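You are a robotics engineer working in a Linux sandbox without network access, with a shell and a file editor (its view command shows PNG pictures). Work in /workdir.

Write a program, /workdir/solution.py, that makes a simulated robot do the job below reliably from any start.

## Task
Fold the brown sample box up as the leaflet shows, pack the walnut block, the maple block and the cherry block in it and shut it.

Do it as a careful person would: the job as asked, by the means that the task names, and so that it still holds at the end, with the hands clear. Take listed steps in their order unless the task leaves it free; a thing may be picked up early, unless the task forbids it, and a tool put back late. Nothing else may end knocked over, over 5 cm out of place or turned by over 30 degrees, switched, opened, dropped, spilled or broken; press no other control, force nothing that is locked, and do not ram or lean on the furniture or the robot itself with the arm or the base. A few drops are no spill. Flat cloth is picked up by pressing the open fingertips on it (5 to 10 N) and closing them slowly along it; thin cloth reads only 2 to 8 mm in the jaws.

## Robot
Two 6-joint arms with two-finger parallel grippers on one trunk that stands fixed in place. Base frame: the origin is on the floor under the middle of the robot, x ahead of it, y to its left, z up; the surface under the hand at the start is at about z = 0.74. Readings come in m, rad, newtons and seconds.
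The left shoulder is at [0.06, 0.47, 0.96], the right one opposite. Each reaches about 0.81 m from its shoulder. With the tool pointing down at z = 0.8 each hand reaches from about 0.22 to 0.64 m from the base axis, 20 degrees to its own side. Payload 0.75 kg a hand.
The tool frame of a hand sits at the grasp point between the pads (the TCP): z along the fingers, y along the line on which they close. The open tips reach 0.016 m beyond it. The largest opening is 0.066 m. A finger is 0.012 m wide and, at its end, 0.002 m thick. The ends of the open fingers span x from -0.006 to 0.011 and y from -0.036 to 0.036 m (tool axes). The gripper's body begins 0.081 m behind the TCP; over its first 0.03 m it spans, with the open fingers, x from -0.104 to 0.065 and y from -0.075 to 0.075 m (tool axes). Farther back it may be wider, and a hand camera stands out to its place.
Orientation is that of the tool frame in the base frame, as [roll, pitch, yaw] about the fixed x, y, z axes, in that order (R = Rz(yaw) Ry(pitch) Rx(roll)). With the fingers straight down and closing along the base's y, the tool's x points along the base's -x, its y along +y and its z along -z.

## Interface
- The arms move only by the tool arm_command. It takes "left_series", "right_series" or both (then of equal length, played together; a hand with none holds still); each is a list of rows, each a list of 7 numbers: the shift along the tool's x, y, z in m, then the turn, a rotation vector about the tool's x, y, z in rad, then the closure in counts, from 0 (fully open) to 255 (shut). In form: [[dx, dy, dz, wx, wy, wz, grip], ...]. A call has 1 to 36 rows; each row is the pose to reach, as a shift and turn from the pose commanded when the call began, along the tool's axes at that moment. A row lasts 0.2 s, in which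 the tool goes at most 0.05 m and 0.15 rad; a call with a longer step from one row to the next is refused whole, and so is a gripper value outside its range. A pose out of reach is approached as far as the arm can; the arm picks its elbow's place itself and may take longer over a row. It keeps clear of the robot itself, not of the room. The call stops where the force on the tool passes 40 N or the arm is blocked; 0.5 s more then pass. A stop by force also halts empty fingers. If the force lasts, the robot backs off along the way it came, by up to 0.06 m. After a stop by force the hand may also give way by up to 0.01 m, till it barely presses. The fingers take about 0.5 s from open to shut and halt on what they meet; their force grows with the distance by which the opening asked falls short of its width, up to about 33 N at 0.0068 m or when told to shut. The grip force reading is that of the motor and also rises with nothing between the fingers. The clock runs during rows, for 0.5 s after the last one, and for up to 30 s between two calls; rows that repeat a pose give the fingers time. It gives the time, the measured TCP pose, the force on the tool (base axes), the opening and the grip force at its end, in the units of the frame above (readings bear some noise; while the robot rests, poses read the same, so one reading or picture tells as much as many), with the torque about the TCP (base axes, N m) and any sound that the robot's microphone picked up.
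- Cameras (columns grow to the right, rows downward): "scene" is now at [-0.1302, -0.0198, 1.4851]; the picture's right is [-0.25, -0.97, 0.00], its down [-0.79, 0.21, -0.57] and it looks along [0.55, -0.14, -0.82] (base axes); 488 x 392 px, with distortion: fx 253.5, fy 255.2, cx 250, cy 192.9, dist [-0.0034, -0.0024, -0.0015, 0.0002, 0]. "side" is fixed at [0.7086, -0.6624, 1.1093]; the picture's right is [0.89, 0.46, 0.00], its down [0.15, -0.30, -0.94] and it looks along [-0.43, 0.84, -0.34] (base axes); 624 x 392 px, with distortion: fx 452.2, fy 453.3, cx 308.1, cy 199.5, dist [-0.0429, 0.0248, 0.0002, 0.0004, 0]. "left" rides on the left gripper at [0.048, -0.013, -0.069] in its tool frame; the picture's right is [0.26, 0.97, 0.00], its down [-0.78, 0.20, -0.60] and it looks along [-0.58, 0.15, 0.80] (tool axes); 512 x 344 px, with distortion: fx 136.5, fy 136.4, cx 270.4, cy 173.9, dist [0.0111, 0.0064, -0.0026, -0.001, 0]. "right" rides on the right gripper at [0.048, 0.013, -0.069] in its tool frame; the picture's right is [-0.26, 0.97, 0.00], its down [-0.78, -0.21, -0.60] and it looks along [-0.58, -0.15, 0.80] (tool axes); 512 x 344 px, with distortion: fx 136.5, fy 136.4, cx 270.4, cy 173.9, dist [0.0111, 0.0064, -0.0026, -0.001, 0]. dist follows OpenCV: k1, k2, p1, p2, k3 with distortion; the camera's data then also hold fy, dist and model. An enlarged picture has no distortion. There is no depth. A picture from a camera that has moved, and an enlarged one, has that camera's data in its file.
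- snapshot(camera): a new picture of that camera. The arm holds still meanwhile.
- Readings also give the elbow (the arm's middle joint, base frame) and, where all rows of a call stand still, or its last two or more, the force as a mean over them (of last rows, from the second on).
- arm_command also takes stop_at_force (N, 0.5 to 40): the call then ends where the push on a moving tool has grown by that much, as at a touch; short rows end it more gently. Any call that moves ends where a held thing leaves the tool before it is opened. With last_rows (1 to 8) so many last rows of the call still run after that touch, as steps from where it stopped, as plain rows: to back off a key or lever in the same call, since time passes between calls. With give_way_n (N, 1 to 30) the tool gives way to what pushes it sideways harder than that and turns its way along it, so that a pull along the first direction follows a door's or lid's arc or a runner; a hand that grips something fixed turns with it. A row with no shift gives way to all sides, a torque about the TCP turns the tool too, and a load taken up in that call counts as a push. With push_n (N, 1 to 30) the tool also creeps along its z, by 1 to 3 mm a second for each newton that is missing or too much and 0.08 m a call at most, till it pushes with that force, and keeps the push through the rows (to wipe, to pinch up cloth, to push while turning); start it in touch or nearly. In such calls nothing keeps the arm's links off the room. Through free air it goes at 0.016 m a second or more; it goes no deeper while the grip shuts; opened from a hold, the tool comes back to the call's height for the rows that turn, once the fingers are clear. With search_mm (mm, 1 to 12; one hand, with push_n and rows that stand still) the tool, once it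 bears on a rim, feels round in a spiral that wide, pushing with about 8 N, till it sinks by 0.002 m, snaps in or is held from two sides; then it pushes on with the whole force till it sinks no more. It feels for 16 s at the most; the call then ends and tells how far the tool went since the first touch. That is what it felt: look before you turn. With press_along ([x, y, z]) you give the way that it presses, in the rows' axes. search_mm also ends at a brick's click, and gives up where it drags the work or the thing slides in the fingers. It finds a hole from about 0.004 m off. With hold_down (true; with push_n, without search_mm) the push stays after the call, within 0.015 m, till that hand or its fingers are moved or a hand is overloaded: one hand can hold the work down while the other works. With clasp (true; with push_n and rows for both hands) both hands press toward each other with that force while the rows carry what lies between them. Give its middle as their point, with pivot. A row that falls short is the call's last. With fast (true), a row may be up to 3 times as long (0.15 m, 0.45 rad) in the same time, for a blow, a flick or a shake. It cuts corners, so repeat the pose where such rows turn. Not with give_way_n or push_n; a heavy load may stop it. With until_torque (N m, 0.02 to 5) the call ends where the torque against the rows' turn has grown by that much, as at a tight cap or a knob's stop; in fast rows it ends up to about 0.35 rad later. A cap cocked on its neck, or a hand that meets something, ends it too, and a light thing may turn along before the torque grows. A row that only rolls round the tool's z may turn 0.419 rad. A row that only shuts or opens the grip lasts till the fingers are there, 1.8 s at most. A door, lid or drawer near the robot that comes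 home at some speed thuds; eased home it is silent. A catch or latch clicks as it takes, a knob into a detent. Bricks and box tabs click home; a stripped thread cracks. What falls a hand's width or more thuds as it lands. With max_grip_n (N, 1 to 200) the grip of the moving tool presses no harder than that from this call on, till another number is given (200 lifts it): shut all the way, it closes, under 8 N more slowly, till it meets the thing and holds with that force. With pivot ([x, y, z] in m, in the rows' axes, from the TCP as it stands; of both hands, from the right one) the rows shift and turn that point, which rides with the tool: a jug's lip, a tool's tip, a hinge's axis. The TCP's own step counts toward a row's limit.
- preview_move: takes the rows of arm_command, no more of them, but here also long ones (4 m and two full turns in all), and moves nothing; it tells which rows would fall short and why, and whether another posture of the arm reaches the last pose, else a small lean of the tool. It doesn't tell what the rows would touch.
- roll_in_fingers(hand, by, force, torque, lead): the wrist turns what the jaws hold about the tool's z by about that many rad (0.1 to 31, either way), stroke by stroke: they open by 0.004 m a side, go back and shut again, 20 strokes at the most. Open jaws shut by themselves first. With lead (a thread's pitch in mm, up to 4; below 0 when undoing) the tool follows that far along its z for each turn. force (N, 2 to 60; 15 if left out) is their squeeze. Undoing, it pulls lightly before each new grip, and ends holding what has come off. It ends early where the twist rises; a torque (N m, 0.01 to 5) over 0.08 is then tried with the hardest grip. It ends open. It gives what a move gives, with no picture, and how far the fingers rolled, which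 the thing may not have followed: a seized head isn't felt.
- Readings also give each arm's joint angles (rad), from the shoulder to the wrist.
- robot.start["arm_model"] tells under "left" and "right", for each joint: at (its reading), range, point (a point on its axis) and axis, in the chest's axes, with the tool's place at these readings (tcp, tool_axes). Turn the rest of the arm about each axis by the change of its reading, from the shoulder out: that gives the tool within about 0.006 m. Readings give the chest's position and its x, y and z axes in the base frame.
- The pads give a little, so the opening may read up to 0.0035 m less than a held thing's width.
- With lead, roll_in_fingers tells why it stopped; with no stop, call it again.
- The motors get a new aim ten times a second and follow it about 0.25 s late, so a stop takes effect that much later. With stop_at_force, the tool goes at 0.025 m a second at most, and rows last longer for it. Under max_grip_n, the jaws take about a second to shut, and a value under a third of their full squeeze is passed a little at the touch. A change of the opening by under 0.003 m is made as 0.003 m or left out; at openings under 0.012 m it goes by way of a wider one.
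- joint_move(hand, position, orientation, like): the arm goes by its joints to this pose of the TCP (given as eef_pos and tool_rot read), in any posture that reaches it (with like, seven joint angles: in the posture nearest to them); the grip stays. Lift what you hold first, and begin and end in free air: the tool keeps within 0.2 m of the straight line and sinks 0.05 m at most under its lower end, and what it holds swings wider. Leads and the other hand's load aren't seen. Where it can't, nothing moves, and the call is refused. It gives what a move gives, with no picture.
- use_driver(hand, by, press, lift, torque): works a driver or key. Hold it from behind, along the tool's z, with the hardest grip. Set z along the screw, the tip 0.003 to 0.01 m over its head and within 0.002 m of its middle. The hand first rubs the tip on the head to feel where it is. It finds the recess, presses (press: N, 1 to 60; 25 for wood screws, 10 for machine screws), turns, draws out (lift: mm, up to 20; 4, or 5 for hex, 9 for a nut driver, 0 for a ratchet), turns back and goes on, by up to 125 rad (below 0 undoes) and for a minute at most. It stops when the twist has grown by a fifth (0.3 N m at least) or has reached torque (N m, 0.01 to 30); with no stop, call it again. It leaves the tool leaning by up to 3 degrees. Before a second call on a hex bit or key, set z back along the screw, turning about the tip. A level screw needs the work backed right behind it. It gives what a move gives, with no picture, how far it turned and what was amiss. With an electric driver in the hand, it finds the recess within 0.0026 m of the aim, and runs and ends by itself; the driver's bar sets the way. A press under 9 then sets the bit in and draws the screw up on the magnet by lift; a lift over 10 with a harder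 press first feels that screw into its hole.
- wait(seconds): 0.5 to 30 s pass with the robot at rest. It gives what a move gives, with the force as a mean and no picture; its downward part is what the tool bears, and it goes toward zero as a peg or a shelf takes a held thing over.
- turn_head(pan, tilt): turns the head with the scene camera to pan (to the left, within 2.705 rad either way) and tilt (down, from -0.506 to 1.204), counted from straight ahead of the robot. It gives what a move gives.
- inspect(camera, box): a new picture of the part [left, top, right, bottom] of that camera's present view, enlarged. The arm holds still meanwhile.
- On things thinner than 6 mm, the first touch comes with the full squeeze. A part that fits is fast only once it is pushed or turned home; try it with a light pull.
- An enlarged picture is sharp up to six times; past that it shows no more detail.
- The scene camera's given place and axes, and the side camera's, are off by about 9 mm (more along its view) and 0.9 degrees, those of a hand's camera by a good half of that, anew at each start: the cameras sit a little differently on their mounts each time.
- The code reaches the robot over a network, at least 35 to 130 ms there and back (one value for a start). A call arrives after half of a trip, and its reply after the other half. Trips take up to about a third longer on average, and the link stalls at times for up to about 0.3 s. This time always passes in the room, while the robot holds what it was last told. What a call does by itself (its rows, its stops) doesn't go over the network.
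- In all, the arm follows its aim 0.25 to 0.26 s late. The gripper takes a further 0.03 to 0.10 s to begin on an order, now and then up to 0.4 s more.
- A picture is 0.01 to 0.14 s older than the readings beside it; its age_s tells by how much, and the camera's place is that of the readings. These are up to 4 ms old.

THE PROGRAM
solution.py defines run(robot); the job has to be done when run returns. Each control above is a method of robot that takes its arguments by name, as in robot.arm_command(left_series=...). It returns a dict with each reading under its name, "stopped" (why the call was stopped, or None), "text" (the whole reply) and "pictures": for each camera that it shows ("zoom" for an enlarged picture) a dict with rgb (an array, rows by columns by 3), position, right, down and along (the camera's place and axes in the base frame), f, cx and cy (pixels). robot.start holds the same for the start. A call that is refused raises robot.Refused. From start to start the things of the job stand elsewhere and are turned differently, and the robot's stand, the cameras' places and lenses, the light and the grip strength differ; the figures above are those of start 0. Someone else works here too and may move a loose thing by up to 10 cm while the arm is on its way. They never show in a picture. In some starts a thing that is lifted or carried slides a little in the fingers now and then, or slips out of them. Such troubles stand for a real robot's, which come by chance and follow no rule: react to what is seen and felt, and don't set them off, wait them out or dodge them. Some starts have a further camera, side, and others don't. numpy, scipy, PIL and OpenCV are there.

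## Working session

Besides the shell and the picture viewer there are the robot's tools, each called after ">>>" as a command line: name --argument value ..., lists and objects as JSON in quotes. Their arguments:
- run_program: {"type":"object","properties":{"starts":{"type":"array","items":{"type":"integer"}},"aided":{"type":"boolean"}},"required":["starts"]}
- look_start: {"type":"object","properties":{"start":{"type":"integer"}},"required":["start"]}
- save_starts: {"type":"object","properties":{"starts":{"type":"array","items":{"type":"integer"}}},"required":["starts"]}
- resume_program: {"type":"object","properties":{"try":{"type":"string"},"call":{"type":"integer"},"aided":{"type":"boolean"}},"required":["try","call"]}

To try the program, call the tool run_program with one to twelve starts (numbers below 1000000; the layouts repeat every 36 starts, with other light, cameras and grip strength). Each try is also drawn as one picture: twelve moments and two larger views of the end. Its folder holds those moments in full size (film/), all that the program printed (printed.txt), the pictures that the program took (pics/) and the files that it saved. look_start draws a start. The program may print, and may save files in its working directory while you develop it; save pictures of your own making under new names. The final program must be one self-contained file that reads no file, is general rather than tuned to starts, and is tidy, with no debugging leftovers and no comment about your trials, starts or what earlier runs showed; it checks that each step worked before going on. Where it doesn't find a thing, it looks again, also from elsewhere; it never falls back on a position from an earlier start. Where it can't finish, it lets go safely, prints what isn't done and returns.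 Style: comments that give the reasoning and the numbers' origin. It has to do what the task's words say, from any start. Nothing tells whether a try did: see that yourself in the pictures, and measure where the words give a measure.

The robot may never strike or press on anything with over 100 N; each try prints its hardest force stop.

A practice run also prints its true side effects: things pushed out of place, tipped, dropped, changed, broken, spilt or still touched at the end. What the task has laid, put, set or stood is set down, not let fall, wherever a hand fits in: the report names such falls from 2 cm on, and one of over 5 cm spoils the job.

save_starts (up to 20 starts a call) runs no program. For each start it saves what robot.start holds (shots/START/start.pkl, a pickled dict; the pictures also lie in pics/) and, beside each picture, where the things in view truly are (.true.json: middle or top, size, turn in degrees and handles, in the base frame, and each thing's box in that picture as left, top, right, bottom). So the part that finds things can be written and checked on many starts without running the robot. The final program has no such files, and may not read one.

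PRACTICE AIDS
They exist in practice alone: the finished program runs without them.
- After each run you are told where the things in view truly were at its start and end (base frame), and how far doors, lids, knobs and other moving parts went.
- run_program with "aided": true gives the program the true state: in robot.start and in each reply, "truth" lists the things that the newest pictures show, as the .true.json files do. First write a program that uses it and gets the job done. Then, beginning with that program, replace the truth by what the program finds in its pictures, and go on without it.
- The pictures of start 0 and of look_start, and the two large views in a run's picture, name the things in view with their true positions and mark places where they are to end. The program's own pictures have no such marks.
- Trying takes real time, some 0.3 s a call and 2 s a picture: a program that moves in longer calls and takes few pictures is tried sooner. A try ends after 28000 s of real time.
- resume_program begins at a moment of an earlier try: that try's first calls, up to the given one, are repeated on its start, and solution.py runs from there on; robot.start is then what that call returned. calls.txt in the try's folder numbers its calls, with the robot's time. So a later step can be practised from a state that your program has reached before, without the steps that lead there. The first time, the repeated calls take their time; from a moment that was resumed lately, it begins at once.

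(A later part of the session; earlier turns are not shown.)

```bash
cd /workdir && grep TRIAL runs/066_start29/out.txt; sed -n 480,760p src/d_job.py
```

```text
TRIAL ((0, 295), (0, -155)) (4, 10) 0.006 90 15 by 10.0 share 0.70 pivot moved 0
TRIAL ((0, 220), (0, -50)) (10, 10) 0.006 90 15 by 10.0 share 0.28 pivot moved 7
TRIAL ((0, 220), (0, -50)) (4, 10) 0.006 90 15 by 10.0 share 0.47 pivot moved 8
TRIAL ((0, 220), (0, -50)) (4, 10) 0.006 90 15 by -10.0 share 0.24 pivot moved 3
TRIAL ((0, 295), (0, -155)) (10, 10) 0.006 90 15 by 10.0 share 0.64 pivot moved 3
TRIAL ((0, 295), (0, -155)) (10, 10) 0.006 90 15 by -10.0 share 0.60 pivot moved 7
TRIAL ((0, 220), (0, -50)) (4, 10) 0.014 90 15 by 10.0 share 0.37 pivot moved 7
TRIAL ((0, 220), (0, -50)) (4, 10) 0.014 90 15 by -10.0 share 0.25 pivot moved 3
TRIAL ((0, 220), (0, -50)) (4, 18) 0.006 90 15 by 10.0 share 0.62 pivot moved 12
TRIAL ((0, 220), (0, -50)) (4, 18) 0.006 90 15 by -10.0 share 0.35 pivot moved 6
TRIAL ((0, 220), (0, -50)) (4, 4) 0.006 90 15 by 10.0 share 0.14 pivot moved 4
TRIAL ((0, 220), (0, -50)) (4, 4) 0.006 90 15 by -10.0 share 0.10 pivot moved 2
TRIAL ((0, 220), (0, -50)) (4, 10) 0.006 0 15 by 10.0 share 0.36 pivot moved 7
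TRIAL ((0, 220), (0, -50)) (4, 10) 0.006 0 15 by -10.0 share 0.19 pivot moved 1
        for name in BLOCKS:
            if name not in self.blocks:
                raise Trouble(f"the {name} block cannot be found")

    def in_box(self, place):
        return self.box.angles["front wall"] > 60 and np.abs((inverse(self.box.place) @ place)[:2, 3]).max() < 0.08

    def slot(self, y):
        return self.box.place @ pose([0, y * MM, (CARD + LYING[2]) / 2])

    def straighten(self, name, y):
        """Slide a block that lies in the box to this y; two fingertips on its top also turn it."""
        place, slot = self.blocks[name].place, self.slot(y)
        start = pose(place[:3, 3], rot_z(wrap(yaw_of(place), np.pi)))
        holds = [pose([0, 0, LYING[2] / 2 + 0.003], lean(-90, by, jaws)) for by in (10, 20) for jaws in (90, -90)]
        for hold in holds:
            for tips in self.in_reach(self.right, [[start @ hold, slot @ hold]]):
                self.approach({self.right: tips[0]}, 0.05)
                return self.slide_block(self.right, *tips)
        raise Trouble(f"the {name} block is out of reach")

    def pack_block(self, name, lower, y):
        tips = not self.hemmed_in(name) and self.grips(self.right, self.blocks[name], self.slot(lower))
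        if not tips:
            return self.pull(name)
        self.carry(name, self.right, *tips, (self.slot(y) - self.slot(lower))[:3, 3])

    def packing_move(self):
        """The next move toward having all blocks in the box and out of the way of wings and flap, or None."""
        corners = {name: apply(inverse(self.box.place), block.corners()) / MM
                   for name, block in self.blocks.items() if self.in_box(block.place)}
        for name, (_, y, _) in zip(sorted(corners, key=lambda name: -corners[name][:, 1].mean()), SLOTS):
            # The wings lean in to 67 mm from the middle.
            if np.abs(corners[name][:, 0]).max() > 64 or corners[name][:, 1].min() < SLOTS[len(corners) - 1][2]:
                return functools.partial(self.straighten, name, y)
        for name in BLOCKS:
            if name in self.blocks and name not in corners:
                return functools.partial(self.pack_block, name, *SLOTS[len(corners)][:2])
        return None


class Folder(Carrier):
    """Ways to move the box and to bend its creases."""

    def hold(self, arm, panel, x, y, most=30):
        """Pin a panel to the table. The hand leans out of the other's way, with its big camera behind it."""
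        for by in range(most, -1, -5):
            tip = pose(self.box.at(x, y, 5), self.box.place[:3, :3] @ lean(-90 * arm.sign, by, -90 * arm.sign))
            q = arm.joints_for(tip)
            if q is not None and q[4] > 0.5:
                # A millimetre's error in height makes 3 N, so the hand lands softly and then goes by its reading:
                # 20 N hold a crease 13 mm away, and 6 N are the joints' friction.
                self.press({arm: tip}, 12)
                self.move({arm: [Point(tip, push=-(12 + 26 - arm.force[2]) * UP, dwell=1)]})
                self.box.base = panel
                return self.check_box()
        raise Trouble(f"the box is out of the {arm.name} hand's reach")

    def poke(self, arm, points):
        """Poses of a shut hand at these points, leaning to its own side as little as reach allows."""
        for by in range(15, 46, 5):
            for tips in self.in_reach(arm, [[pose(p, lean(-90 * arm.sign, by, 90 * arm.sign)) for p in points]]):
                return tips
        return None

    def slide(self, there):
        """Slide the flat blank under two fingertips; each takes the first of its spots in reach."""
        paths = {}
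        for arm, rows in ((self.left, (220, 180)), (self.right, (-50, -10))):
            for spot in itertools.product((0, 30, 60, 100), rows):
                ends = [box.at(*spot, 5) for box in (self.box, there)]
                if arm not in paths and ends[0][0] > 0.26 and self.poke(arm, ends):
                    paths[arm] = self.poke(arm, ends)
        if len(paths) < 2:
            raise Trouble("the blank is out of reach")
        self.press({arm: tips[0] for arm, tips in paths.items()}, 10)
        ways = {arm: tips[1][:3, 3] - tips[0][:3, 3] for arm, tips in paths.items()}
        longest = max(np.linalg.norm(way) for way in ways.values())
        # Card slides on the table with a friction of 0.4.
        self.move({arm: [Point(blend(*paths[arm], s), push=-10 * UP + 4 * unit(ways[arm]), step=1)
                         for s in np.linspace(0, 1, int(longest / 0.006) + 3)] for arm in paths})
        self.box = Box(there.place, self.box.angles)
        self.rise(*self.arms)

    def drag(self, there, wall):
        """Slide the box by a standing wall."""
        arm = self.right if self.box.place[1, 3] + there.place[1, 3] < 0 else self.left
        motion = there.place @ inverse(self.box.place)
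        self.pinch(arm, wall, 0, [lambda tip: motion @ tip])
        self.box = Box(there.place, self.box.angles)
        self.let_go(arm)
        self.rise(arm)

    def settle(self, y, within):
        """Bring the box to lie square, with its floor's middle at this y."""
        there = Box(on_table(WORK_X, y, 0))
        walls = [wall for wall in ("near side", "far side") if self.box.angles[wall] > 60]
        for _ in range(5):
            if self.box.away_from(there) < within:
                return
            self.attempt(lambda: self.drag(there, walls[0]) if walls else self.slide(there))
            self.look()
        raise Trouble("the box could not be brought to the work place")

    def until(self, name, angle, action, y=BLANK_Y, within=0.012, first=None):
        """Repeat an action, with the box at y, till the panel is seen to stay at this angle or over.
        A flat panel gives a finger no hold; `first` bends it a little, and again if the action leaves it lying."""
        lying = 2
        for _ in range(7):
            if self.box.angles[name] >= angle:
                return
            self.settle(y, within)
            step = first if first and self.box.angles[name] < lying else action
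            self.attempt(step)
            self.look(*LOOSE.get(name, [name]))
            if name in ("far side", "far wing"):
                self.look_down(name)
            lying = 2 if step is first else 15
        if self.box.angles[name] < angle:
            raise Trouble(f"the {name} does not stay folded")

    def plan(self, arm, path, least=0):
        """`path(aside)` for the least lean toward the shoulder at which the arm is not stretched out."""
        for stretch in (BENT, 0.5):
            for aside in range(least, 36, 5):
                points = path(aside)
                tips = [point.tip for point in points] + [moved(points[k].tip, 0.06 * UP) for k in (0, -1)]
                postures = [arm.joints_for(tip) for tip in tips]
                if all(q is not None and q[2] > stretch and q[4] > 0.25 for q in postures):
                    return points
        raise Trouble(f"the box is out of the {arm.name} hand's reach")

    def stance(self, arm, name, along, back=0, face=1):
        """The frame at a spot on a crease (or `back` mm behind it), and a function that places the hand in it."""
        crease = self.box.crease(name)
        lengthwise = int(abs(crease[0, 0]) > 0.7)
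        crease = crease @ pose([-back * MM, along * MM * np.sign(crease[lengthwise, 1]), 0])
        toward = np.sign((arm.shoulder - crease[:3, 3]) @ crease[:3, 1])
        # The hand's small camera faces the other hand or, with the jaws along the box, the robot.
        facing = np.array([0, face * arm.sign, 0]) if lengthwise else np.array([-1, 0, 0])
        flip = np.sign(across(crease, 0, 0, 0)[:3, 0] @ facing)
        return crease, lambda u, z, width, tilt, aside: across(crease, u, z, width, tilt, aside * toward, flip)

    def push_over(self, arm, name, along, depth, start, peak, stay=0, back=0, grip=7):
        """Take a panel from `start` to `peak` degrees with the outer finger, and let it spring back.
        No finger gets under a low edge, so the jaw presses on it and lifts it by friction till it is steep."""
        crease, hand = self.stance(arm, name, along, back)
        out, force, lever = crease[:3, 0], 1.6 * grip, depth - 14
        low = min(depth * cos_sin(start)[1], 14)

        def point(angle, aside):
            c, s = cos_sin(angle)
            late = 1 if start > 35 else np.clip((angle - 45) / 25, 0, 1)
            under = low + (14 - low) * late
            u, z = (depth * c - 0.14 * under, depth * s - under) if angle < 82 else (lever * c, lever * s)
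            bend = CREASE_TORQUE * min((angle - start) / 14, 1) / ((depth if angle < 82 else lever) * MM)
            push = late * bend * (c * UP - s * out) + (1 - late) * ((bend - force * s) / max(c, 0.3) * UP - force * out)
            return Point(hand(u + 1.5 * s, z - 1.5 * c, 56 - 12 * late, 8, aside), push=push, step=0.008)

        angles = np.linspace(start, peak, int(np.radians(peak - start) * depth / 5) + 2)
        first, *arc = self.plan(arm, lambda aside: [point(angle, aside) for angle in angles])
        beside = moved(first.tip, out * (0.006 if start > 35 else 0))
        touch = -4 * UP * (low < 14)
        self.travel({arm: beside}, OPEN)
        self.move({arm: [Point(moved(beside, 0.006 * UP), step=0.012), Point(beside, push=touch, step=0.003)]})
        self.move({arm: [Point(beside, 0.056, 0.3 * first.push + touch, dwell=1),
                         Point(first.tip, 0.044, first.push + touch, dwell=3)]}, max_grip_n=grip)
        self.move({arm: arc})
        if stay:
            # A crease that is held bent for half a minute stays up to 12 degrees farther over.
            self.robot.wait(seconds=stay)
        self.move({arm: [Point(p.tip, step=0.01) for p, angle in zip(arc, angles[1:])
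                         if angle > set_after(peak)][::-2]})
        self.move({arm: [Point(moved(arm.tip(arm.planned), 0.005 * out), OPEN, dwell=1)]}, max_grip_n=200)
        self.rise(arm)

    def sweep(self, name, arm, spot, along, peak, stay=0, depth=None):
        """Fold a panel that stands off the table, while the other hand pins its parent."""
        self.hold(self.other(arm), PANELS[name][0], *spot)
        self.push_over(arm, name, along, depth or DEPTH[name], max(self.box.angles[name], 6), peak, stay)
        self.rise(self.other(arm))

    def pinch(self, arm, wall, along, motions, least=0, face=-1, push=0):
        """Take a standing wall by its faces and move it as `motions` (functions of the hand's pose) say."""
        angle, reach = self.box.angles[wall], DEPTH[wall] - 22
        c, s = cos_sin(angle)
        hand = self.stance(arm, wall, along, face=face)[1]

        def path(aside):
            tip = hand(reach * c - 3.4 * (wall == "front wall"), reach * s - 2, 0, 90 - angle, aside)
            return [Point(tip, step=0.012)] + [Point(motion(tip), push=-push * UP, step=0.012) for motion in motions]

        first, *rest_of_path = self.plan(arm, path, least)
        self.approach({arm: first.tip}, 0.034)
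        self.move({arm: [first]})
        self.move({arm: [Point(first.tip, 0.0, dwell=4)]}, max_grip_n=25)
        if not EMPTY < arm.width < 0.012:
            raise Setback(f"the {wall} is not in the fingers")
        self.move({arm: rest_of_path})

    def let_go(self, arm):
        tip = arm.tip(arm.planned)
        self.move({arm: [Point(tip, dwell=1), Point(tip, 0.034, dwell=1),
                         Point(tip @ pose([0, 0, -0.035]), step=0.012)]}, max_grip_n=200)

    def tip_over(self, name, spot, arm, wall, along, by=42, follow=1.0):
        """First bend of a flat panel: one hand pins it, while the other raises the box by a wall."""
        self.hold(self.other(arm), name, *spot, 25)
        crease = self.box.crease(name)

        def tipped(angle, tip):
            return pose((turn(crease, -angle) @ tip)[:3, 3], (turn(crease, -follow * angle) @ tip)[:3, :3])

        angles = np.r_[np.linspace(0, by, 8)[1:], np.linspace(by, set_after(by), 5)[1:]]
        self.pinch(arm, wall, along, [functools.partial(tipped, angle) for angle in angles])
        self.let_go(arm)
        self.rise(*self.arms)


class Job(Folder):
    """The leaflet's steps. Card springs back by nearly half, so each panel is bent well past its place."""

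    def lever_up(self):
        """First bend of the far side: it is pinned, and the rest of the blank is raised by the opposite edge."""
        self.hold(self.right, "far side", 97, 30, 15)
        self.push_over(self.left, "near side", 30, 163 + DEPTH["near side"], 0, 45, back=163)
        self.rise(self.right)

    def far_side(self):
        """From 79 degrees on, a side is near enough to upright for the ears to draw it in the rest of the way."""
        self.until("far side", 79, lambda: self.sweep("far side", self.right, (-15, 35), -45, 166, 30),
                   first=self.lever_up)

    def near_side(self):
        self.until("near side", 79, lambda: self.sweep("near side", self.right, (22, 35), -45, 160, 30),
                   first=lambda: self.tip_over("near side", (-97, 55), self.right, "far side", -25))

    def swing_ear(self, name, arm, peak=163):
        """Push an ear round its upright crease with shut fingers that reach 15 mm under its top edge.
        The other hand holds its side wall, which would else lean in and wedge the ear's foot on the card."""
        wall, holder = PANELS[name][0], self.other(arm)
        # Held at 86 degrees, the wall keeps the ear's end 4 mm higher than an upright one would.
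        lean_out = turn(self.box.crease(wall), min(86 - self.box.angles[wall], 0))
        self.pinch(holder, wall, 38 * arm.sign, [lambda tip: lean_out @ tip], 30, 1, 8)
        self.box.angles[wall] = min(self.box.angles[wall], 86)
        self.check_box()
        crease = moved(self.box.crease(name), self.box.panel(wall)[:3, 0] * 0.02)
        start = self.box.angles[name]

        def point(angle, clear, aside):
            R = self.box.place[:3, :3] @ lean(-90 * arm.sign, aside, -90 * arm.sign)
            ear = crease @ pose(R=rot_y(-np.radians(angle)))
            # There the shut fingers are 22 mm wide and 15 mm thick.
            half = np.abs(ear[:3, 2] @ R[:, :2]) @ [11, 7.5] + 1.5
            tip = pose(apply(ear, np.array([33, 0, -half - clear]) * MM), R) @ pose([0, 0, 0.015])
            return Point(tip, push=2.5 * ear[:3, 2] * (clear == 0), step=0.008)

        there, back = np.linspace(start, peak, 17), np.linspace(peak, set_after(peak), 6)[1:]
        path = self.plan(arm, lambda aside: [point(start, 10, aside)] + [point(a, 0, aside) for a in there]
                         + [point(a, 5, aside) for a in back], 25)
        self.travel({arm: path[0].tip}, 0.0)
        self.move({arm: path[:18]})
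        self.robot.wait(seconds=3)
        self.move({arm: path[18:]})
        self.rise(arm)
        self.let_go(holder)
        self.rise(holder)

    def ears(self):
        """From 76 degrees on, an ear is far enough round for the rising end wall to push it square."""
        for end, arm in (("front", self.right), ("back", self.left)):
            for name in (f"near {end} ear", f"far {end} ear"):
                self.until(name, 76, lambda: self.swing_ear(name, arm), TRAY_Y, 0.02)

    def roll_over(self):
        """Push the inner wall over the ears with the inner finger, while the outer one backs the front wall."""
        arm = self.right
        self.hold(self.left, "floor", 0, 50)
        crease, hand = self.stance(arm, "front wall", 45)
        out = crease[:3, 0]
```

```bash
cd /workdir && sed -n 760,1040p src/d_job.py; cat src/z_dev.py; cat dev/x1.py dev/x3.py
```

```text
        def point(u, z, width, tilt=0, push=(0, 0, 0), shut=False):
            """A waypoint with the inner finger's end at (u, z) mm from the front wall's crease."""
            c, s = cos_sin(tilt)
            tip = hand(u + width * c, z - width * s, width, tilt, 0)
            return Point(tip, 0.0 if shut else width * MM, push, step=0.006)

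        def behind(wall, fold):
            """The finger behind the inner wall's edge, or on its face once that leans in."""
            (c, s), (C, S) = cos_sin(wall), cos_sin(wall + fold)
            if wall + fold <= 90:
                return point(45 * c + 50 * C + 3.5, 45 * s + 50 * S - 18, 40, 20, 3 * (C * UP - S * out))
            # Close to the narrow wall top, the finger bends its outer crease before its inner one.
            lever = 32 - 11 * min(fold / 25, 1) * (wall == 90)
            push = (CREASE_TORQUE / MM / lever if wall == 90 else 4) * (C * UP - S * out) - 2 * out
            return point(45 * c + lever * C + 3.5 * S, 45 * s + lever * S - 1.5 * C, 40, 20, push)

        # The finger sets out a little behind where the panels stand, also after an earlier try.
        angles = self.box.angles
        folded = np.clip(angles["wall top"] + angles["inner wall"] - 20, 0, 80)
        up = [behind(wall, folded) for wall in np.linspace(angles["front wall"] - 6, 90, 12)]
        over, down = [behind(90, fold) for fold in np.linspace(folded, 110, 12)[1:]], []
        # The finger works down the wall's face, for the longest lever, till the tabs meet the floor at 66 degrees.
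        for angle in np.linspace(14, 66, 11):
            c, s = cos_sin(angle)
            lever, tilt = min(12 + angle / 1.5, 41), 20 * max(1 - angle / 50, 0)
            inward = 6.8 + lever * c + 1.5 * s
            down.append(point(-inward, 44 - lever * s + 1.5 * c, (inward + 2.5) / cos_sin(tilt)[0], tilt,
                              -(2 + 5 * c) * UP))
        if angles["front wall"] > 78:
            self.travel({arm: down[0].tip}, 0.04)
        else:
            self.travel({arm: up[0].tip}, 0.04)
            self.move({arm: up + over})
        for _ in range(3):
            self.move({arm: down})
            # Lifting while the jaws shut takes the load off the tabs, which else would jam on the floor.
            self.move({arm: [point(-16, 7, 18, 0, 4 * out, True)] * 2
                       + [point(-9, 8, 11, 0, 4 * (out + UP), True)] * 4})
            if arm.width > DOUBLE_WALL:
                self.move({arm: [point(-9, 8, 11, 0, 6 * out + lift * UP, True) for lift in (12, 12, -3, -3) * 3]})
            if arm.width < DOUBLE_WALL:
                return self.seat_tabs(point(-8.3, 7, 10, shut=True))
            self.move({arm: [point(-35, 9, 38), point(-37, 25, 40), point(-34, 46, 40, 20)]})
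        raise Setback("the inner wall does not go down")

    def seat_tabs(self, squeeze):
        """The tabs are a push fit: the right hand keeps them over their slots, the left presses on the wall's top."""
        self.box.angles.update(dict.fromkeys(("front wall", "wall top", "inner wall"), 90))
        self.move({self.right: [squeeze] * 6}, max_grip_n=8)
        for y, force in ((-76, 24), (-78, 28), (-74, 30)):
            self.rise(self.left)
            self.glance()
            top = pose(self.box.at(-62, y, 47), self.box.place[:3, :3] @ lean(140, 38, 50))
            self.press({self.left: top}, 10)
            self.move({self.left: [Point(top, push=-force * UP, dwell=3)]})
            self.move({self.right: [squeeze] * 6}, max_grip_n=5)
            if self.body.heard.count("click") >= 2:
                break
        self.move({self.right: [Point(squeeze.tip, 0.03, dwell=2)]}, max_grip_n=200)
        self.rise(*self.arms)

    def front_up(self):
        """The ears stop the front wall at 90 degrees, from where it springs back to about 38."""
        self.until("front wall", 32, lambda: self.sweep("front wall", self.right, (0, 45), 0, 92, depth=FRONT), TRAY_Y,
                   first=lambda: self.tip_over("front wall", (0, -103), self.left, "near side", 40, 34, 0.5))

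    def front_roll(self):
        """The step is done when the front wall stays up by itself and the tabs have been heard to click."""
        self.body.heard = ""
        for _ in range(4):
            self.settle(TRAY_Y, 0.012)
            self.attempt(self.roll_over)
            self.look("front wall", "wall top", "inner wall")
            if self.box.angles["front wall"] > 78:
                # Edge on, the inner wall does not show. But only hooked over the ears can it keep the front wall up.
                self.box.angles.update(dict.fromkeys(("front wall", "wall top", "inner wall"), 90))
                if "click" in self.body.heard:
                    return
        raise Trouble("the inner wall's tabs do not click into their slots")

    def hold_front(self):
        """Pin the tray by the top of its double wall, which is 48 mm high."""
        self.press({self.right: pose(self.box.at(0, -77, 48), self.box.place[:3, :3] @ lean(-90, 40, 0))}, 18)
        self.check_box()

    def on_lid(self, back, lid, clear=0):
        """A shut finger on the lid's outside when the two creases are at these angles."""
        # As the lid comes down, the finger draws back from its end to leave room for the other hand.
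        short = 18 + 1.55 * max(lid - 18, 0)
        panel = Box(self.box.place, {"back wall": back, "lid": lid}).panel("lid")
        # Under a low lid the hand is steeper, to keep its camera off the table.
        R = self.box.place[:3, :3] @ lean(90, np.interp(back, (8, 20), (38, 50)), 90)
        # While the lid is flatter than the finger, its end rides on the finger's side as on a ramp.
        ramp = max(1.5 + short * (panel[:3, 2] @ R[:, 2]) / min(panel[:3, 0] @ R[:, 2], -0.5), 0)
        half = 1.5 + 6 * abs(panel[:3, 2] @ R[:, 0]) + ramp + clear
        end = DEPTH["lid"] + DEPTH["flap"] * (self.box.angles["flap"] < 20)
        tip = pose(apply(panel, np.array([end - short, 0, -half]) * MM), R)
        return tip @ pose([0, 0, max(TABLE + 0.008 - tip[2, 3], 0) / R[2, 2]])

    def reach_behind_lid(self, clear):
        behind = self.on_lid(self.box.angles["back wall"], self.box.angles["lid"], clear)
        outside = behind @ pose([0, 0, -0.045])
        self.travel({self.left: outside}, 0.0)
        self.move({self.left: [Point(outside, step=0.015), Point(behind, step=0.01)]})

    def raise_lid(self):
        """Push the lid up till the back wall stands against the ears; its own crease gives by 18 degrees meanwhile."""
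        back, lid = self.box.angles["back wall"], self.box.angles["lid"]
        self.move({self.left: [Point(self.on_lid(back + s * (91 - back), lid + s * (max(lid, 18) - lid)), step=0.015)
                               for s in np.linspace(0, 1, 12)]})

    def back_up(self):
        """The right hand tips the box forward for a moment, so that the left one gets under the lid's end."""
        tipped = turn(self.box.crease("front wall"), -12)
        self.pinch(self.right, "front wall", 0, [lambda tip: tipped @ tip])
        self.box.angles["back wall"] = max(self.box.angles["back wall"], 10)
        self.reach_behind_lid(9)
        self.move({self.right: [Point(inverse(tipped) @ self.right.tip(self.right.planned), push=-8 * UP, step=0.004)]})
        self.raise_lid()
        self.robot.wait(seconds=3)
        self.move({self.left: [Point(self.on_lid(a, 0, 5), step=0.015) for a in np.linspace(90, 38, 7)]
                   + [Point(self.on_lid(38, 0, 5) @ pose([0, 0, -0.045]), step=0.012)]})
        self.box.angles.update({"back wall": set_after(90), "lid": 6})
        self.let_go(self.right)
        self.rise(*self.arms)

    def back_wall(self):
        """Till the lid is shut nothing holds the back wall upright; it springs back to about 42 degrees."""
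        self.until("back wall", 33, self.back_up)

    def press_lid_flat(self):
        """Push the lid down to the table from its inside, and keep it there till the crease has relaxed."""
        def on_inside(share, clear=0):
            angles = {name: share * self.box.angles[name] for name in LOOSE["back wall"]}
            spot = apply(Box(self.box.place, angles).panel("lid"), np.array([60, 0, 3.5 + clear]) * MM)
            return pose(spot, self.box.place[:3, :3] @ lean(0, 0, 90))

        self.hold_front()
        self.travel({self.left: on_inside(1, 12)}, 0.0)
        self.move({self.left: [Point(on_inside(1, 12), step=0.015)]
                   + [Point(on_inside(s), step=0.008) for s in np.linspace(1, 0, 10)]
                   + [Point(on_inside(0), push=-10 * UP)]})
        self.robot.wait(seconds=30)
        self.rise(*self.arms)

    def lay_lid_back(self):
        """The lid gives way in the air, so wings and flap can only be creased while the table backs it."""
        for _ in range(4):
            self.settle(BLANK_Y, 0.025)
            self.attempt(self.press_lid_flat)
            self.look(*LOOSE["back wall"])
            if self.box.angles["back wall"] + self.box.angles["lid"] < 8:
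                return
        raise Trouble("the lid does not stay down")

    def wings(self):
        """Both get their first bend before either stands up, as a standing one would swing into the pinning hand."""
        firsts = {"near wing": lambda: self.tip_over("near wing", (-90, 185), self.right, "far side", 45),
                  "far wing": lambda: self.tip_over("far wing", (90, 185), self.right, "near side", 45)}
        for name, first in firsts.items():
            self.until(name, 2, first)
        for name, x in (("near wing", 22), ("far wing", -15)):
            # A wing that leans out at all would land on the side wall's top when the lid comes down.
            self.until(name, 92, lambda: self.sweep(name, self.left, (x, 165), 27, 162, 6), first=firsts[name])

    def flap(self):
        """The flap is left at about 70 degrees: its spring against the inner wall is all that keeps the lid shut."""
        self.until("flap", 56, lambda: self.sweep("flap", self.left, (-40, 176), 42, 128), -0.125, 0.02,
                   lambda: self.tip_over("flap", (0, 294), self.right, "front wall", 0, 36, 0.7))

    def lid_up(self):
        self.until("back wall", 33, self.back_up, TRAY_Y)

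    def pack(self):
        """Each move is chosen from a new picture, so the step ends only when all three blocks are seen in the box."""
        for _ in range(12):
            self.look()
            self.settle(TRAY_Y, 0.015)
            self.find_blocks()
            move = self.packing_move()
            if not move:
                return self.need_all_blocks()
            self.attempt(move)
        raise Trouble("not all blocks are in the box")

    def astride(self, lid, flap, width=46, lever=25):
        """The right hand astride the lid's end: one fingertip on the lid, the other on the flap's outside."""
        c, s = cos_sin(flap)
        toe = np.array([lever * c + 1.5 * s, 0, lever * s - 1.5 * c])
        slope = np.arcsin((toe[2] + 1.5) / width)
        middle = toe - width / 2 * np.array([np.cos(slope), 0, np.sin(slope)])
        crease = Box(self.box.place, {"back wall": 90, "lid": lid}).crease("flap")
        return pose(apply(crease, middle * MM), self.box.place[:3, :3] @ lean(-90, np.degrees(slope) + lid - 90, 0))

    def tuck(self):
        """The left hand brings the lid down and then backs the box, while the right one guides the flap in."""
        left, right = self.arms
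        self.hold_front()
        rear, start = self.box.place[:3, 1], self.box.angles["flap"]
        self.reach_behind_lid(20)
        self.raise_lid()
        self.move({left: [Point(self.on_lid(91, lid), step=0.01)
                          for lid in np.linspace(np.clip(self.box.angles["lid"], 18, 58), 58, 10)]})
        holding, first = right.tip(right.planned), self.astride(68, start - 16)
        over = moved(first, 0.06 * UP)
        self.move({right: [Point(moved(holding, 0.002 * UP), step=0.001),
                           Point(holding @ pose([0, 0, -0.05]), step=0.012), Point(moved(over, -0.06 * rear), 0.046),
                           Point(over), Point(first, step=0.008)]}, max_grip_n=200)
        stop = pose(self.box.at(0, 88, 32), self.box.place[:3, :3] @ lean(90, 35, 90))
        self.move({left: [Point(left.tip(left.planned) @ pose([0, 0, -0.03]), step=0.01),
                          Point(moved(stop, 0.025 * rear + 0.05 * UP)),
                          Point(moved(stop, 0.012 * rear), step=0.012), Point(stop, step=0.004)]})
        # The flap's edge clears the inner wall from 96 degrees on, and is 8 mm inside with the lid at 79.
        states = list(zip(np.linspace(68, 71, 12), np.linspace(start - 16, 110, 12)))
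        states += [(lid, 110) for lid in np.linspace(71, 80, 8)]
        # At the fingertip, the flap's spring grows by 0.13 N for each degree.
        pushes = [0.13 * max(flap - start, 0) * rear for _, flap in states]
        self.move({right: [Point(self.astride(*state), push=push, step=1) for state, push in zip(states, pushes)],
                   left: [Point(stop, push=-push, step=1) for push in pushes]})
        # The fingertip on the lid stays put while the jaws open. A hand that drew back would take the box along.
        self.move({right: [Point(self.astride(81, 56, 60, 16), 0.06, step=0.002)], left: [Point(stop)]})
        self.move({left: [Point(moved(stop, 0.008 * rear), step=0.002)]})
        self.lid_home()

    def lid_home(self):
        """Press the lid level once its flap is inside. The creases lose part of their spring while it is kept down."""
        # The hand leans, so that the inner fingertip is at the shut lid's 48 mm while the outer clears the front wall.
        home = pose(self.box.at(0, -56, 50.5), self.box.place[:3, :3] @ lean(90, 6, 0))
        if self.right.tip()[2, 3] > TABLE + 0.15:
            self.approach({self.right: home}, 0.06)
        self.move({self.right: [Point(moved(home, 0.015 * UP), step=0.005),
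                                Point(home, push=-3 * UP, step=0.003, dwell=2)]})
        self.robot.wait(seconds=30)
        self.move({self.right: [Point(moved(home, 0.01 * UP), step=0.002)]})
        self.box.angles.update({"back wall": 90, "lid": 90})
        self.rise(*self.arms)

    def shut(self):
        for _ in range(4):
            self.lid_up()
            self.settle(TRAY_Y, 0.025)
            # A lid that stays within 30 degrees of level is held by its flap; a free one springs back by 60 or more.
            self.attempt(self.lid_home if self.box.lid_ajar() < 30 else self.tuck)
            self.look("back wall", "lid")
            if self.box.lid_ajar() < 4:
                return
        raise Trouble("the lid does not stay shut")


def run(robot):
    job = Job(robot)
    steps = [("calibrating", job.begin), ("putting the blocks aside", job.clear_table),
             ("far side", job.far_side), ("near side", job.near_side), ("ears", job.ears),
             ("front wall", job.front_up), ("inner wall", job.front_roll), ("back wall", job.back_wall),
             ("laying the lid back", job.lay_lid_back), ("wings", job.wings), ("flap", job.flap),
             ("raising the lid", job.lid_up), ("packing", job.pack), ("shutting", job.shut)]
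    setbacks = 0
    while steps:
        try:
            steps[0][1]()
            del steps[0]
        except Exception as trouble:
            # Whatever went wrong, the hands let go. Each step starts from what is seen, so it can be begun again.
            setbacks += 1
            with contextlib.suppress(Setback, robot.Refused):
                job.back_off()
                job.retire(*job.arms)
            if isinstance(trouble, Trouble) or setbacks > 3:
                print(f"Stopped: {trouble}. Not done: {', '.join(words for words, _ in steps)}.")
                return
            print("setback:", trouble)
    print("The box is folded, packed and shut.")


# ---------------------------------------------------------------- dev harness
import pickle, time, os, traceback, copy, sys
np.set_printoptions(precision=3, suppress=True, linewidth=170)
def truth_name(n):
    n=n.replace('brown sample box ','').replace('right','far').replace('left','near').replace('lid wing','wing').replace('lid flap','flap')
    return n
def short(n): return ''.join(w[0] for w in n.replace('wing','Wing').split()) if ' ' in n else n
class Rec:
    def __init__(s,robot):
        s._r=robot; s.start=robot.start; s.Refused=robot.Refused; s.log=[]; s.truth={}; s.n=0; s.base=0; s.tag=''; s.t0=time.time(); s.fresh=set(); s.said={}; s.why=None
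        s._tr(robot.start)
    def _tr(s,r):
        t=r.get('truth')
        if t is None: return
        if isinstance(t,dict): t=t['things']
        s.fresh=set()
        for x in t:
            k=truth_name(x['name']); s.truth[k]=x; s.fresh.add(k)
    def __getattr__(s,k):
        if k.startswith('_'): raise AttributeError(k)
        def f(**a):
            r=getattr(s._r,k)(**a); s.n+=1; s._tr(r)
            keep=dict(r)
            if 'pictures' in keep: keep['pictures']={c:dict(p,rgb=cv2.imencode('.png',p['rgb'])[1]) for c,p in (r['pictures'] or {}).items()}
            s.log.append(dict(call=k,args=a,r=keep,tag=s.tag,why=s.why,n=s.base+s.n,extra=s.extra() if keep.get('pictures') else None))
            ex=[l for l in r['text'].split('\n') if l and k in('arm_command','wait','joint_move') and not l.startswith(('left_','right_','time','chest','head','left joints','right joints','stops so far'))]
            if ex: print('  !',s.base+s.n,s.tag,[x[:160] for x in ex])
            return r
        return f
    def extra(s): return None
    def place(s):
        b=s.truth['brown sample box']; yaw=np.radians(b['yaw'])
        if all(k in s.fresh for k in('front wall','back wall')):
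            d=np.subtract(s.truth['back wall']['pivot'],s.truth['front wall']['pivot']); y2=np.arctan2(-d[0],d[1])
            yaw+=np.clip(0.7*wrap(y2-yaw),-0.009,0.009)
        return on_table(b['centre'][0],b['centre'][1],yaw)
    def angles(s): return {k:s.truth[k]['now'] for k in PANELS if k in s.truth}
    def block(s,n):
        b=s.truth[n+' block']; return on_table(b['centre'][0],b['centre'][1],np.radians(b['yaw']),b['centre'][2]-TABLE)
    def state(s):
        b=s.truth['brown sample box']
        return '%s y%g t%g '%(b['centre'][:2],b['yaw'],b.get('tilt',0))+' '.join('%s%s=%.0f'%(short(k),'' if k in s.fresh else '?',v) for k,v in s.angles().items() if abs(v)>0.6 and abs(v-s.said.get(k,0))>1.5 and not s.said.update({k:v}))
class Aided(Job):
    """real perception; the truth is only printed"""
    G=None; traced=()
    def N(s): return s.robot.base+s.robot.n
    def known(s): return s.G is not None and 'brown sample box' in s.robot.truth
    def begin(s):
        Job.begin(s)
        if s.robot.truth: s.G=s.box.place@inverse(s.robot.place()); print('G',untwist(s.G)*1000)
        print('head',untwist(inverse(s.head.told)@s.head.pose)*1e3,'leaflet',s.leaflet.min(0),'edge %.3f'%s.table_edge)
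    def glance(s,*loose):
        f=sys._getframe(1); caller=f.f_back.f_code.co_name if f.f_code.co_name in('look','check_box') else f.f_code.co_name
        s.robot.why=('look',loose,caller); t=time.process_time(); b=s.box; ok=Job.glance(s,*loose); s.robot.why=None
        txt='    look %d %s %s'%(s.N(),caller,'' if ok else 'NOT FOUND'); show=loose or not ok or caller=='settle' or s.box.away_from(b)>0.006
        if s.known():
            tb=Box(s.G@s.robot.place(),s.robot.angles()); d=s.box.numbers()-tb.numbers(); d[:2]*=1e3; d[2]=np.degrees(wrap(d[2]))
            show=show or np.abs(d[:2]).max()>3 or abs(d[2])>1.5
            txt+=' moved %.0f err %.1f %.1f %.1f '%(s.box.away_from(b)*1e3,*d[:3])+' '.join('%s=%.0f/%.0f'%(short(n),s.box.angles[n],tb.angles[n]) for n,e in zip(CREASES,d[3:]) if n in loose or (abs(e)>7 and n in s.robot.fresh and not('ront' in n and 'ear' in n[-3:] and tb.angles['inner wall']>50) and tb.angles['lid']<60))
        else: txt+=' %s '%s.box.numbers()[:3]+' '.join('%s=%.0f'%(short(n),s.box.angles[n]) for n in loose)
        if show: print(txt,'cpu %.1f'%(time.process_time()-t))
        return ok
    def look_down(s,name):
        s.robot.why=('down',name); a=s.box.angles[name]; Job.look_down(s,name); s.robot.why=None
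        print('      down',s.N(),'%.0f -> %.0f'%(a,s.box.angles[name]))
    def tblock(s,n): return s.G@s.robot.block(n)
    def berr(s,n,b):
        if not s.known(): return ''
        D=inverse(s.tblock(n))@b.place; return 'e(%.0f %.0f %.0f %.0f)'%(*D[:3,3]*1e3,np.degrees(wrap(yaw_of(D),np.pi)))
    def find_blocks(s):
        s.robot.why=('blocks',); Job.find_blocks(s); s.robot.why=None
        print('    blocks',s.N(),*['%s %.3f %.3f %.0f %s'%(n[0],*b.place[:2,3],np.degrees(yaw_of(b.place)),s.berr(n,b)) for n,b in s.blocks.items()])
    def block_shift(s,name,arm):
        s.robot.why=('hover',name,arm.name)
        try: r=Job.block_shift(s,name,arm)
        finally: s.robot.why=None
        print('      hover',s.N(),name[0],arm.name[0],s.berr(name,s.blocks[name]),'edge'*(s.blocks[name].size is ON_EDGE)); return r
    def in_fingers(s,name,arm,planned):
        s.robot.why=('held',name,arm.name)
        try: r=Job.in_fingers(s,name,arm,planned)
        finally: s.robot.why=None
        tilt=s.robot.truth.get(name+' block',{}).get('tilt',0)
        if abs(r[1])>0.004 or tilt>3: print('      held',s.N(),name[0],'off %.0f'%(r[1]*1e3),s.berr(name,Block(arm.tip()@planned)),'tilt',tilt)
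        return r
    def move(s,paths,**o):
        Job.move(s,paths,**o); f=sys._getframe(1)
        if f.f_code.co_name in s.traced: s.note('%s:%d'%(f.f_code.co_name,f.f_lineno-f.f_code.co_firstlineno),list(paths)[0])
    def note(s,what,arm,info=(),half=0.16):
        s.zoom(s.box.at(0,65),0.29)
        print('  ',what,s.N(),((apply(inverse(s.box.place),arm.tip()[:3,3]))*1e3).round(1),((arm.tip()-arm.tip(arm.planned))[:3,3]*1e3).round(1),'w%.1f g%.1f'%(arm.width*1e3,s.body.reply[arm.name+'_gripper_force']),arm.force,s.robot.state())
    def mark(s,name):
        n=s.robot.base+s.robot.n
        s.marks[name]=copy.deepcopy(dict(n=n,arms=[a.__dict__ for a in s.arms],truth=s.robot.truth,job=plain({k:v for k,v in s.__dict__.items() if k not in('robot','body','left','right','arms','marks')})))
        print('MARK',name,n,'t %.0f'%s.body.reply['time'])
def plain(x):
    if isinstance(x,(Box,View,Block)): return ('obj',type(x).__name__,x.__dict__)
    if isinstance(x,dict): return {k:plain(v) for k,v in x.items()}
    return x
def unplain(x):
    if isinstance(x,tuple) and len(x)==3 and isinstance(x[0],str) and x[0]=='obj':
        o=object.__new__(globals()[x[1]]); o.__dict__.update({'base':'floor',**x[2]}); return o
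    if isinstance(x,dict): return {k:unplain(v) for k,v in x.items()}
    return x
def play(robot,steps,source=None,cls=None,quiet=False):
    """source: (glob of runs, mark): the run whose mark matches the present readings is taken."""
    import glob
    real=sys.stdout
    if quiet: sys.stdout=open('out.txt','w')
    robot=Rec(robot); job=(cls or Aided)(robot); job.marks={}
    if source:
        best=[]
        for f in glob.glob('/workdir/runs/%s/marks.pkl'%source[0]):
            m=pickle.load(open(f,'rb')).get(source[1])
            if m: best.append((sum(np.abs(a.q-c['q']).sum() for a,c in zip(job.arms,m['arms'])),f,m))
        d,f,m=min(best,key=lambda b:b[0]); print('resumed',f,source[1],round(d,4))
        for a,c in zip(job.arms,m['arms']): a.__dict__.update(c)
        job.body.read(robot.start); job.__dict__.update(unplain(m['job'])); robot.base=m['n']
        for k,v in m['truth'].items(): robot.truth.setdefault(k,v)
    robot.extra=lambda:dict(q=[a.q.copy() for a in job.arms],width=[a.width for a in job.arms],cal=[(a.offsets,a.shift,a.mount) for a in job.arms],G=job.G,head_error=job.head_error,card=dict(job.card),leaflet=job.leaflet,truth=copy.deepcopy(robot.truth),fresh=set(robot.fresh),box=job.box and (job.box.place.copy(),dict(job.box.angles)),blocks={n:(b.place.copy(),b.size) for n,b in job.blocks.items()})
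    try:
        for step in steps:
            name=step if isinstance(step,str) else step.__name__
            robot.tag=name; print('==',name)
            getattr(job,step)() if isinstance(step,str) else step(job)
            job.mark(name)
    except Exception: traceback.print_exc(file=__import__('sys').stdout)
    job.mark('end')
    pickle.dump(job.marks,open('marks.pkl','wb')); pickle.dump(robot.log,open('log.pkl','wb'))
    sys.stdout.flush(); sys.stdout=real
    print('real s',round(time.time()-robot.t0),'calls',robot.n)
ALL=['begin','clear_table','far_side','near_side','ears','front_up','front_roll','back_wall','lay_lid_back','wings','flap','lid_up','pack','shut']
def run(robot):
    play(robot,ALL,quiet=True)
class T(Aided):
    def move(s,paths,**o):
        f=sys._getframe(1); name=f.f_code.co_name
        if name in('slide','slide_block') :
            n=max(map(len,paths.values()))
            if n>6:
                for k in range(0,n,n//3+1):
                    Job.move(s,{a:p[k:k+n//3+1] for a,p in paths.items()},**o)
                    for a in paths: s.note(name+' '+a.name[0],a)
                return
        Job.move(s,paths,**o)
        if name in('slide','slide_block','set_down','hold'):
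            for a in paths: s.note(name+' '+a.name[0],a)
def run(robot):
    play(robot,['begin','clear_table','far_side'],quiet=True,cls=T)
```

```bash
cd /workdir && cat dev/sub.py dev/an7.py dev/an6.py dev/t_all.py; cat dev/fake.py | head -80; ls runs | tail -40; ls shots | wc -l
```

```text
def sub(p,pairs):
    s=open(p).read()
    for a,b in pairs:
        assert s.count(a)==1,(p,s.count(a),a)
        s=s.replace(a,b)
    open(p,'w').write(s)
def between(p,a,b,new):
    s=open(p).read(); assert s.count(a)==1,(a,s.count(a)); i=s.index(a); j=s.index(b,i) if b else len(s)
    open(p,'w').write(s[:i]+new+s[j:])
import sys,json,pickle,glob; sys.path.insert(0,'/workdir/dev')
from lib2 import *
from PIL import Image
def pic(f):
    d=json.load(open(f[:-4]+'.json')); d['rgb']=np.array(Image.open(f).convert('RGB')); return d
def edge(view,side):
    ys = side*np.arange(0.28, 0.55, 0.005)
    colours = np.log(table_map(view, np.arange(0.28, 0.56, 0.005), ys)[0] + 5)
    steps = np.median(np.abs(colours[:, 3:] - colours[:, :-3]).max(-1), 0)
    return ys[np.argmax(np.r_[steps > 0.12, True]) + 2]
ims=[]
for d in sorted(glob.glob('runs/06[012]_*')):
    f=sorted(glob.glob(d+'/pics/*_scene.png'))[-1]; v=View(pic(f)); e=[edge(v,s) for s in(-1,1)]
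    im=table_map(v,np.arange(0.9,0.2,-0.005),np.arange(0.75,-0.75,-0.005))[0].astype(np.uint8).copy()
    for y in e: c=int(round((0.75-y)/0.005)); cv2.line(im,(c,40),(c,70),(255,255,0))
    cv2.putText(im,d[-2:],(130,135),0,0.5,(255,255,0)); ims.append(im[:140,:300])
Image.fromarray(np.vstack([np.hstack(ims[k:k+5]) for k in range(0,30,5)])).save('m.png')
import sys,json,pickle; sys.path.insert(0,'/workdir/dev')
from lib2 import *
from PIL import Image
m=pickle.load(open('runs/063_start33/marks.pkl','rb'))['end']; J=unplain(m['job'])
def pic(f):
    d=json.load(open(f+'.json')); d['rgb']=np.array(Image.open(f+'.png').convert('RGB')); return d
def view(n):
    v=View(pic('runs/062_start33/pics/%d_zoom'%n),J['card']['scene']); v.pose=J['head_error']@v.told
    for h in (DECK,J['leaflet']): v.hide(h,4)
    return v
e=J['table_edge']; t=overhead(view(695),(0.47,(e+0.55)/2),(0.27,(0.55-e)/2),0.002)
spot=spot_block(t,'walnut'); print(e,spot)
b=fit_block(view(696),'walnut',[Block(on_table(*spot,0,0.009))]); print(b.place[:3,3],np.degrees(yaw_of(b.place)))
print((J['G']@on_table(0.582,-0.394,0))[:3,3])
o=overhead(view(696),spot,(0.12,0.12),0.001); w=wood(o,'walnut')
im=np.hstack([o.rgb,np.dstack([w*255]*3)]).astype(np.uint8).copy()
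cv2.polylines(im,[cv2.convexHull(np.int32(o.pixels(b.corners())))],True,(0,255,0),1)
Image.fromarray(im[::-1,::-1]).resize((720,360)).save('m.png')
exec(open('/workdir/dev/dry.py').read())
def g(job):
    watch(job)
    for st in steps: print(st); getattr(job,st)()
    print(job.nrows,job.ncalls)
steps=ALL[1:] if len(sys.argv)<3 else sys.argv[2].split(',')
for n in sys.argv[1].split(','):
    print('== start',n); dry(int(n),g)
# kinematic dry run: checks only that the code runs and the poses are reachable
import sys,pickle,json,glob
exec(open('/workdir/solution.py').read())
class Fake:
    Refused=Exception
    def __init__(s,n):
        s.start=pickle.load(open(f'/workdir/shots/{n}/start.pkl','rb'))
    def wait(s,**k): pass
NEXT={'far side':(10,86),'near side':(11,85),'front wall':(7,38),'inner wall':(90,),'near wing':(11,96),'far wing':(11,96),'flap':(8,68),'back wall':(43,),'lid':(90,)}
class Dry(Job):
    def look(s,*loose):
        s.box.base='floor'
        if sys._getframe(1).f_code.co_name=='lay_lid_back': s.box.angles.update({'back wall':2,'lid':3}); s.was['back wall']=0; pass
        if 'inner wall' in loose: s.box.angles['front wall']=90; s.body.heard='click click'
        if 'lid' in loose and sys._getframe(1).f_code.co_name=='shut': s.box.angles.update({'back wall':88,'lid':92})
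        for n in loose[:1] if sys._getframe(1).f_code.co_name=='until' else ():
            a=s.box.angles; was=s.was.get(n,0); a[n]=s.was[n]=next((x for x in NEXT.get(n,(84,)) if x>was+1),was)
            if n=='inner wall': a['front wall']=a['wall top']=90
    def find_blocks(s):
        if sys._getframe(1).f_code.co_name=='pack':
            for b in s.blocks.values():
                if s.in_box(b.place) and abs((inverse(s.box.place)@b.place)[1,3]+0.004)<0.002: b.place=moved(b.place,[0,0.013,0])
    def pack(s):
        s.box.angles.update({**dict.fromkeys(CREASES,90),'back wall':42,'lid':6,'flap':67}); s.box.place=on_table(WORK_X,TRAY_Y,0); Job.pack(s)
    def glance(s,*loose): return True
    def look_down(s,name): pass
    def in_fingers(s,name,arm,planned): return apply(planned,CUBE*LYING),0
    def block_shift(s,name,arm): return np.eye(4)
    def check_grip(s,name,arm): pass
    def pull(s,name):
        print('  pull',name); Job.pull(s,name); b=s.blocks[name]; arm=min(s.arms,key=lambda a:np.linalg.norm(a.shoulder-b.place[:3,3]))
        b.place=moved(b.place,0.05*unit((arm.shoulder-b.place[:3,3])*[1,1,0]))
    def put(s,name,arm,tip,*a):
        print('  put',name,arm.name,tip[:3,3].round(3),'lean %.0f'%np.degrees(np.arccos(-tip[2,2]))); Job.put(s,name,arm,tip,*a)
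LEAF=[(.58,-.2,.22),(.6,-.26,.16),(.58,-.24,.18),(.62,-.21,.21),(.63,-.23,.19),(.66,-.23,.19),(.59,0,.42),(.6,-.04,.38),(.61,-.16,.26),(.58,-.04,.38),(.6,-.2,.22),(.65,-.19,.23)]
def dry(n,fn):
    f=Fake(n); job=Dry(f); body=job.body; job.was={}
    T={}
    for g in glob.glob(f'/workdir/shots/{n}/pics/*.true.json'):
        for t in json.load(open(g))['things']: T[t['name']]=t
    b=T['brown sample box']; job.box=Box(on_table(*b['centre'][:2],np.radians(b['yaw'])))
    job.blocks={k:Block(on_table(*T[k+' block']['centre'][:2],np.radians(T[k+' block']['yaw']),0.009)) for k in BLOCKS}
    x,a,b=LEAF[n]; job.leaflet=np.array([[x,a,TABLE],[x,b,TABLE],[x+.105,a,TABLE+.18],[x+.105,b,TABLE+.18]]); job.table_edge=find_table_edge(View(f.start['pictures']['scene']))
    job.nrows=0
    for a in job.arms: a.planned=a.q=a.joints_for(rest(a))
    fn(job)
058_start44
058_start46
058_start47
059_start5
060_start39
060_start41
060_start42
060_start45
060_start72
060_start74
060_start79
060_start82
061_start12
061_start13
061_start14
061_start15
061_start16
061_start17
061_start18
061_start19
061_start20
061_start21
062_start22
062_start23
062_start24
062_start25
062_start26
062_start27
062_start28
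062_start29
062_start30
062_start31
062_start32
062_start33
063_start29
063_start30
063_start33
064_start30
065_start30
066_start29
12
```

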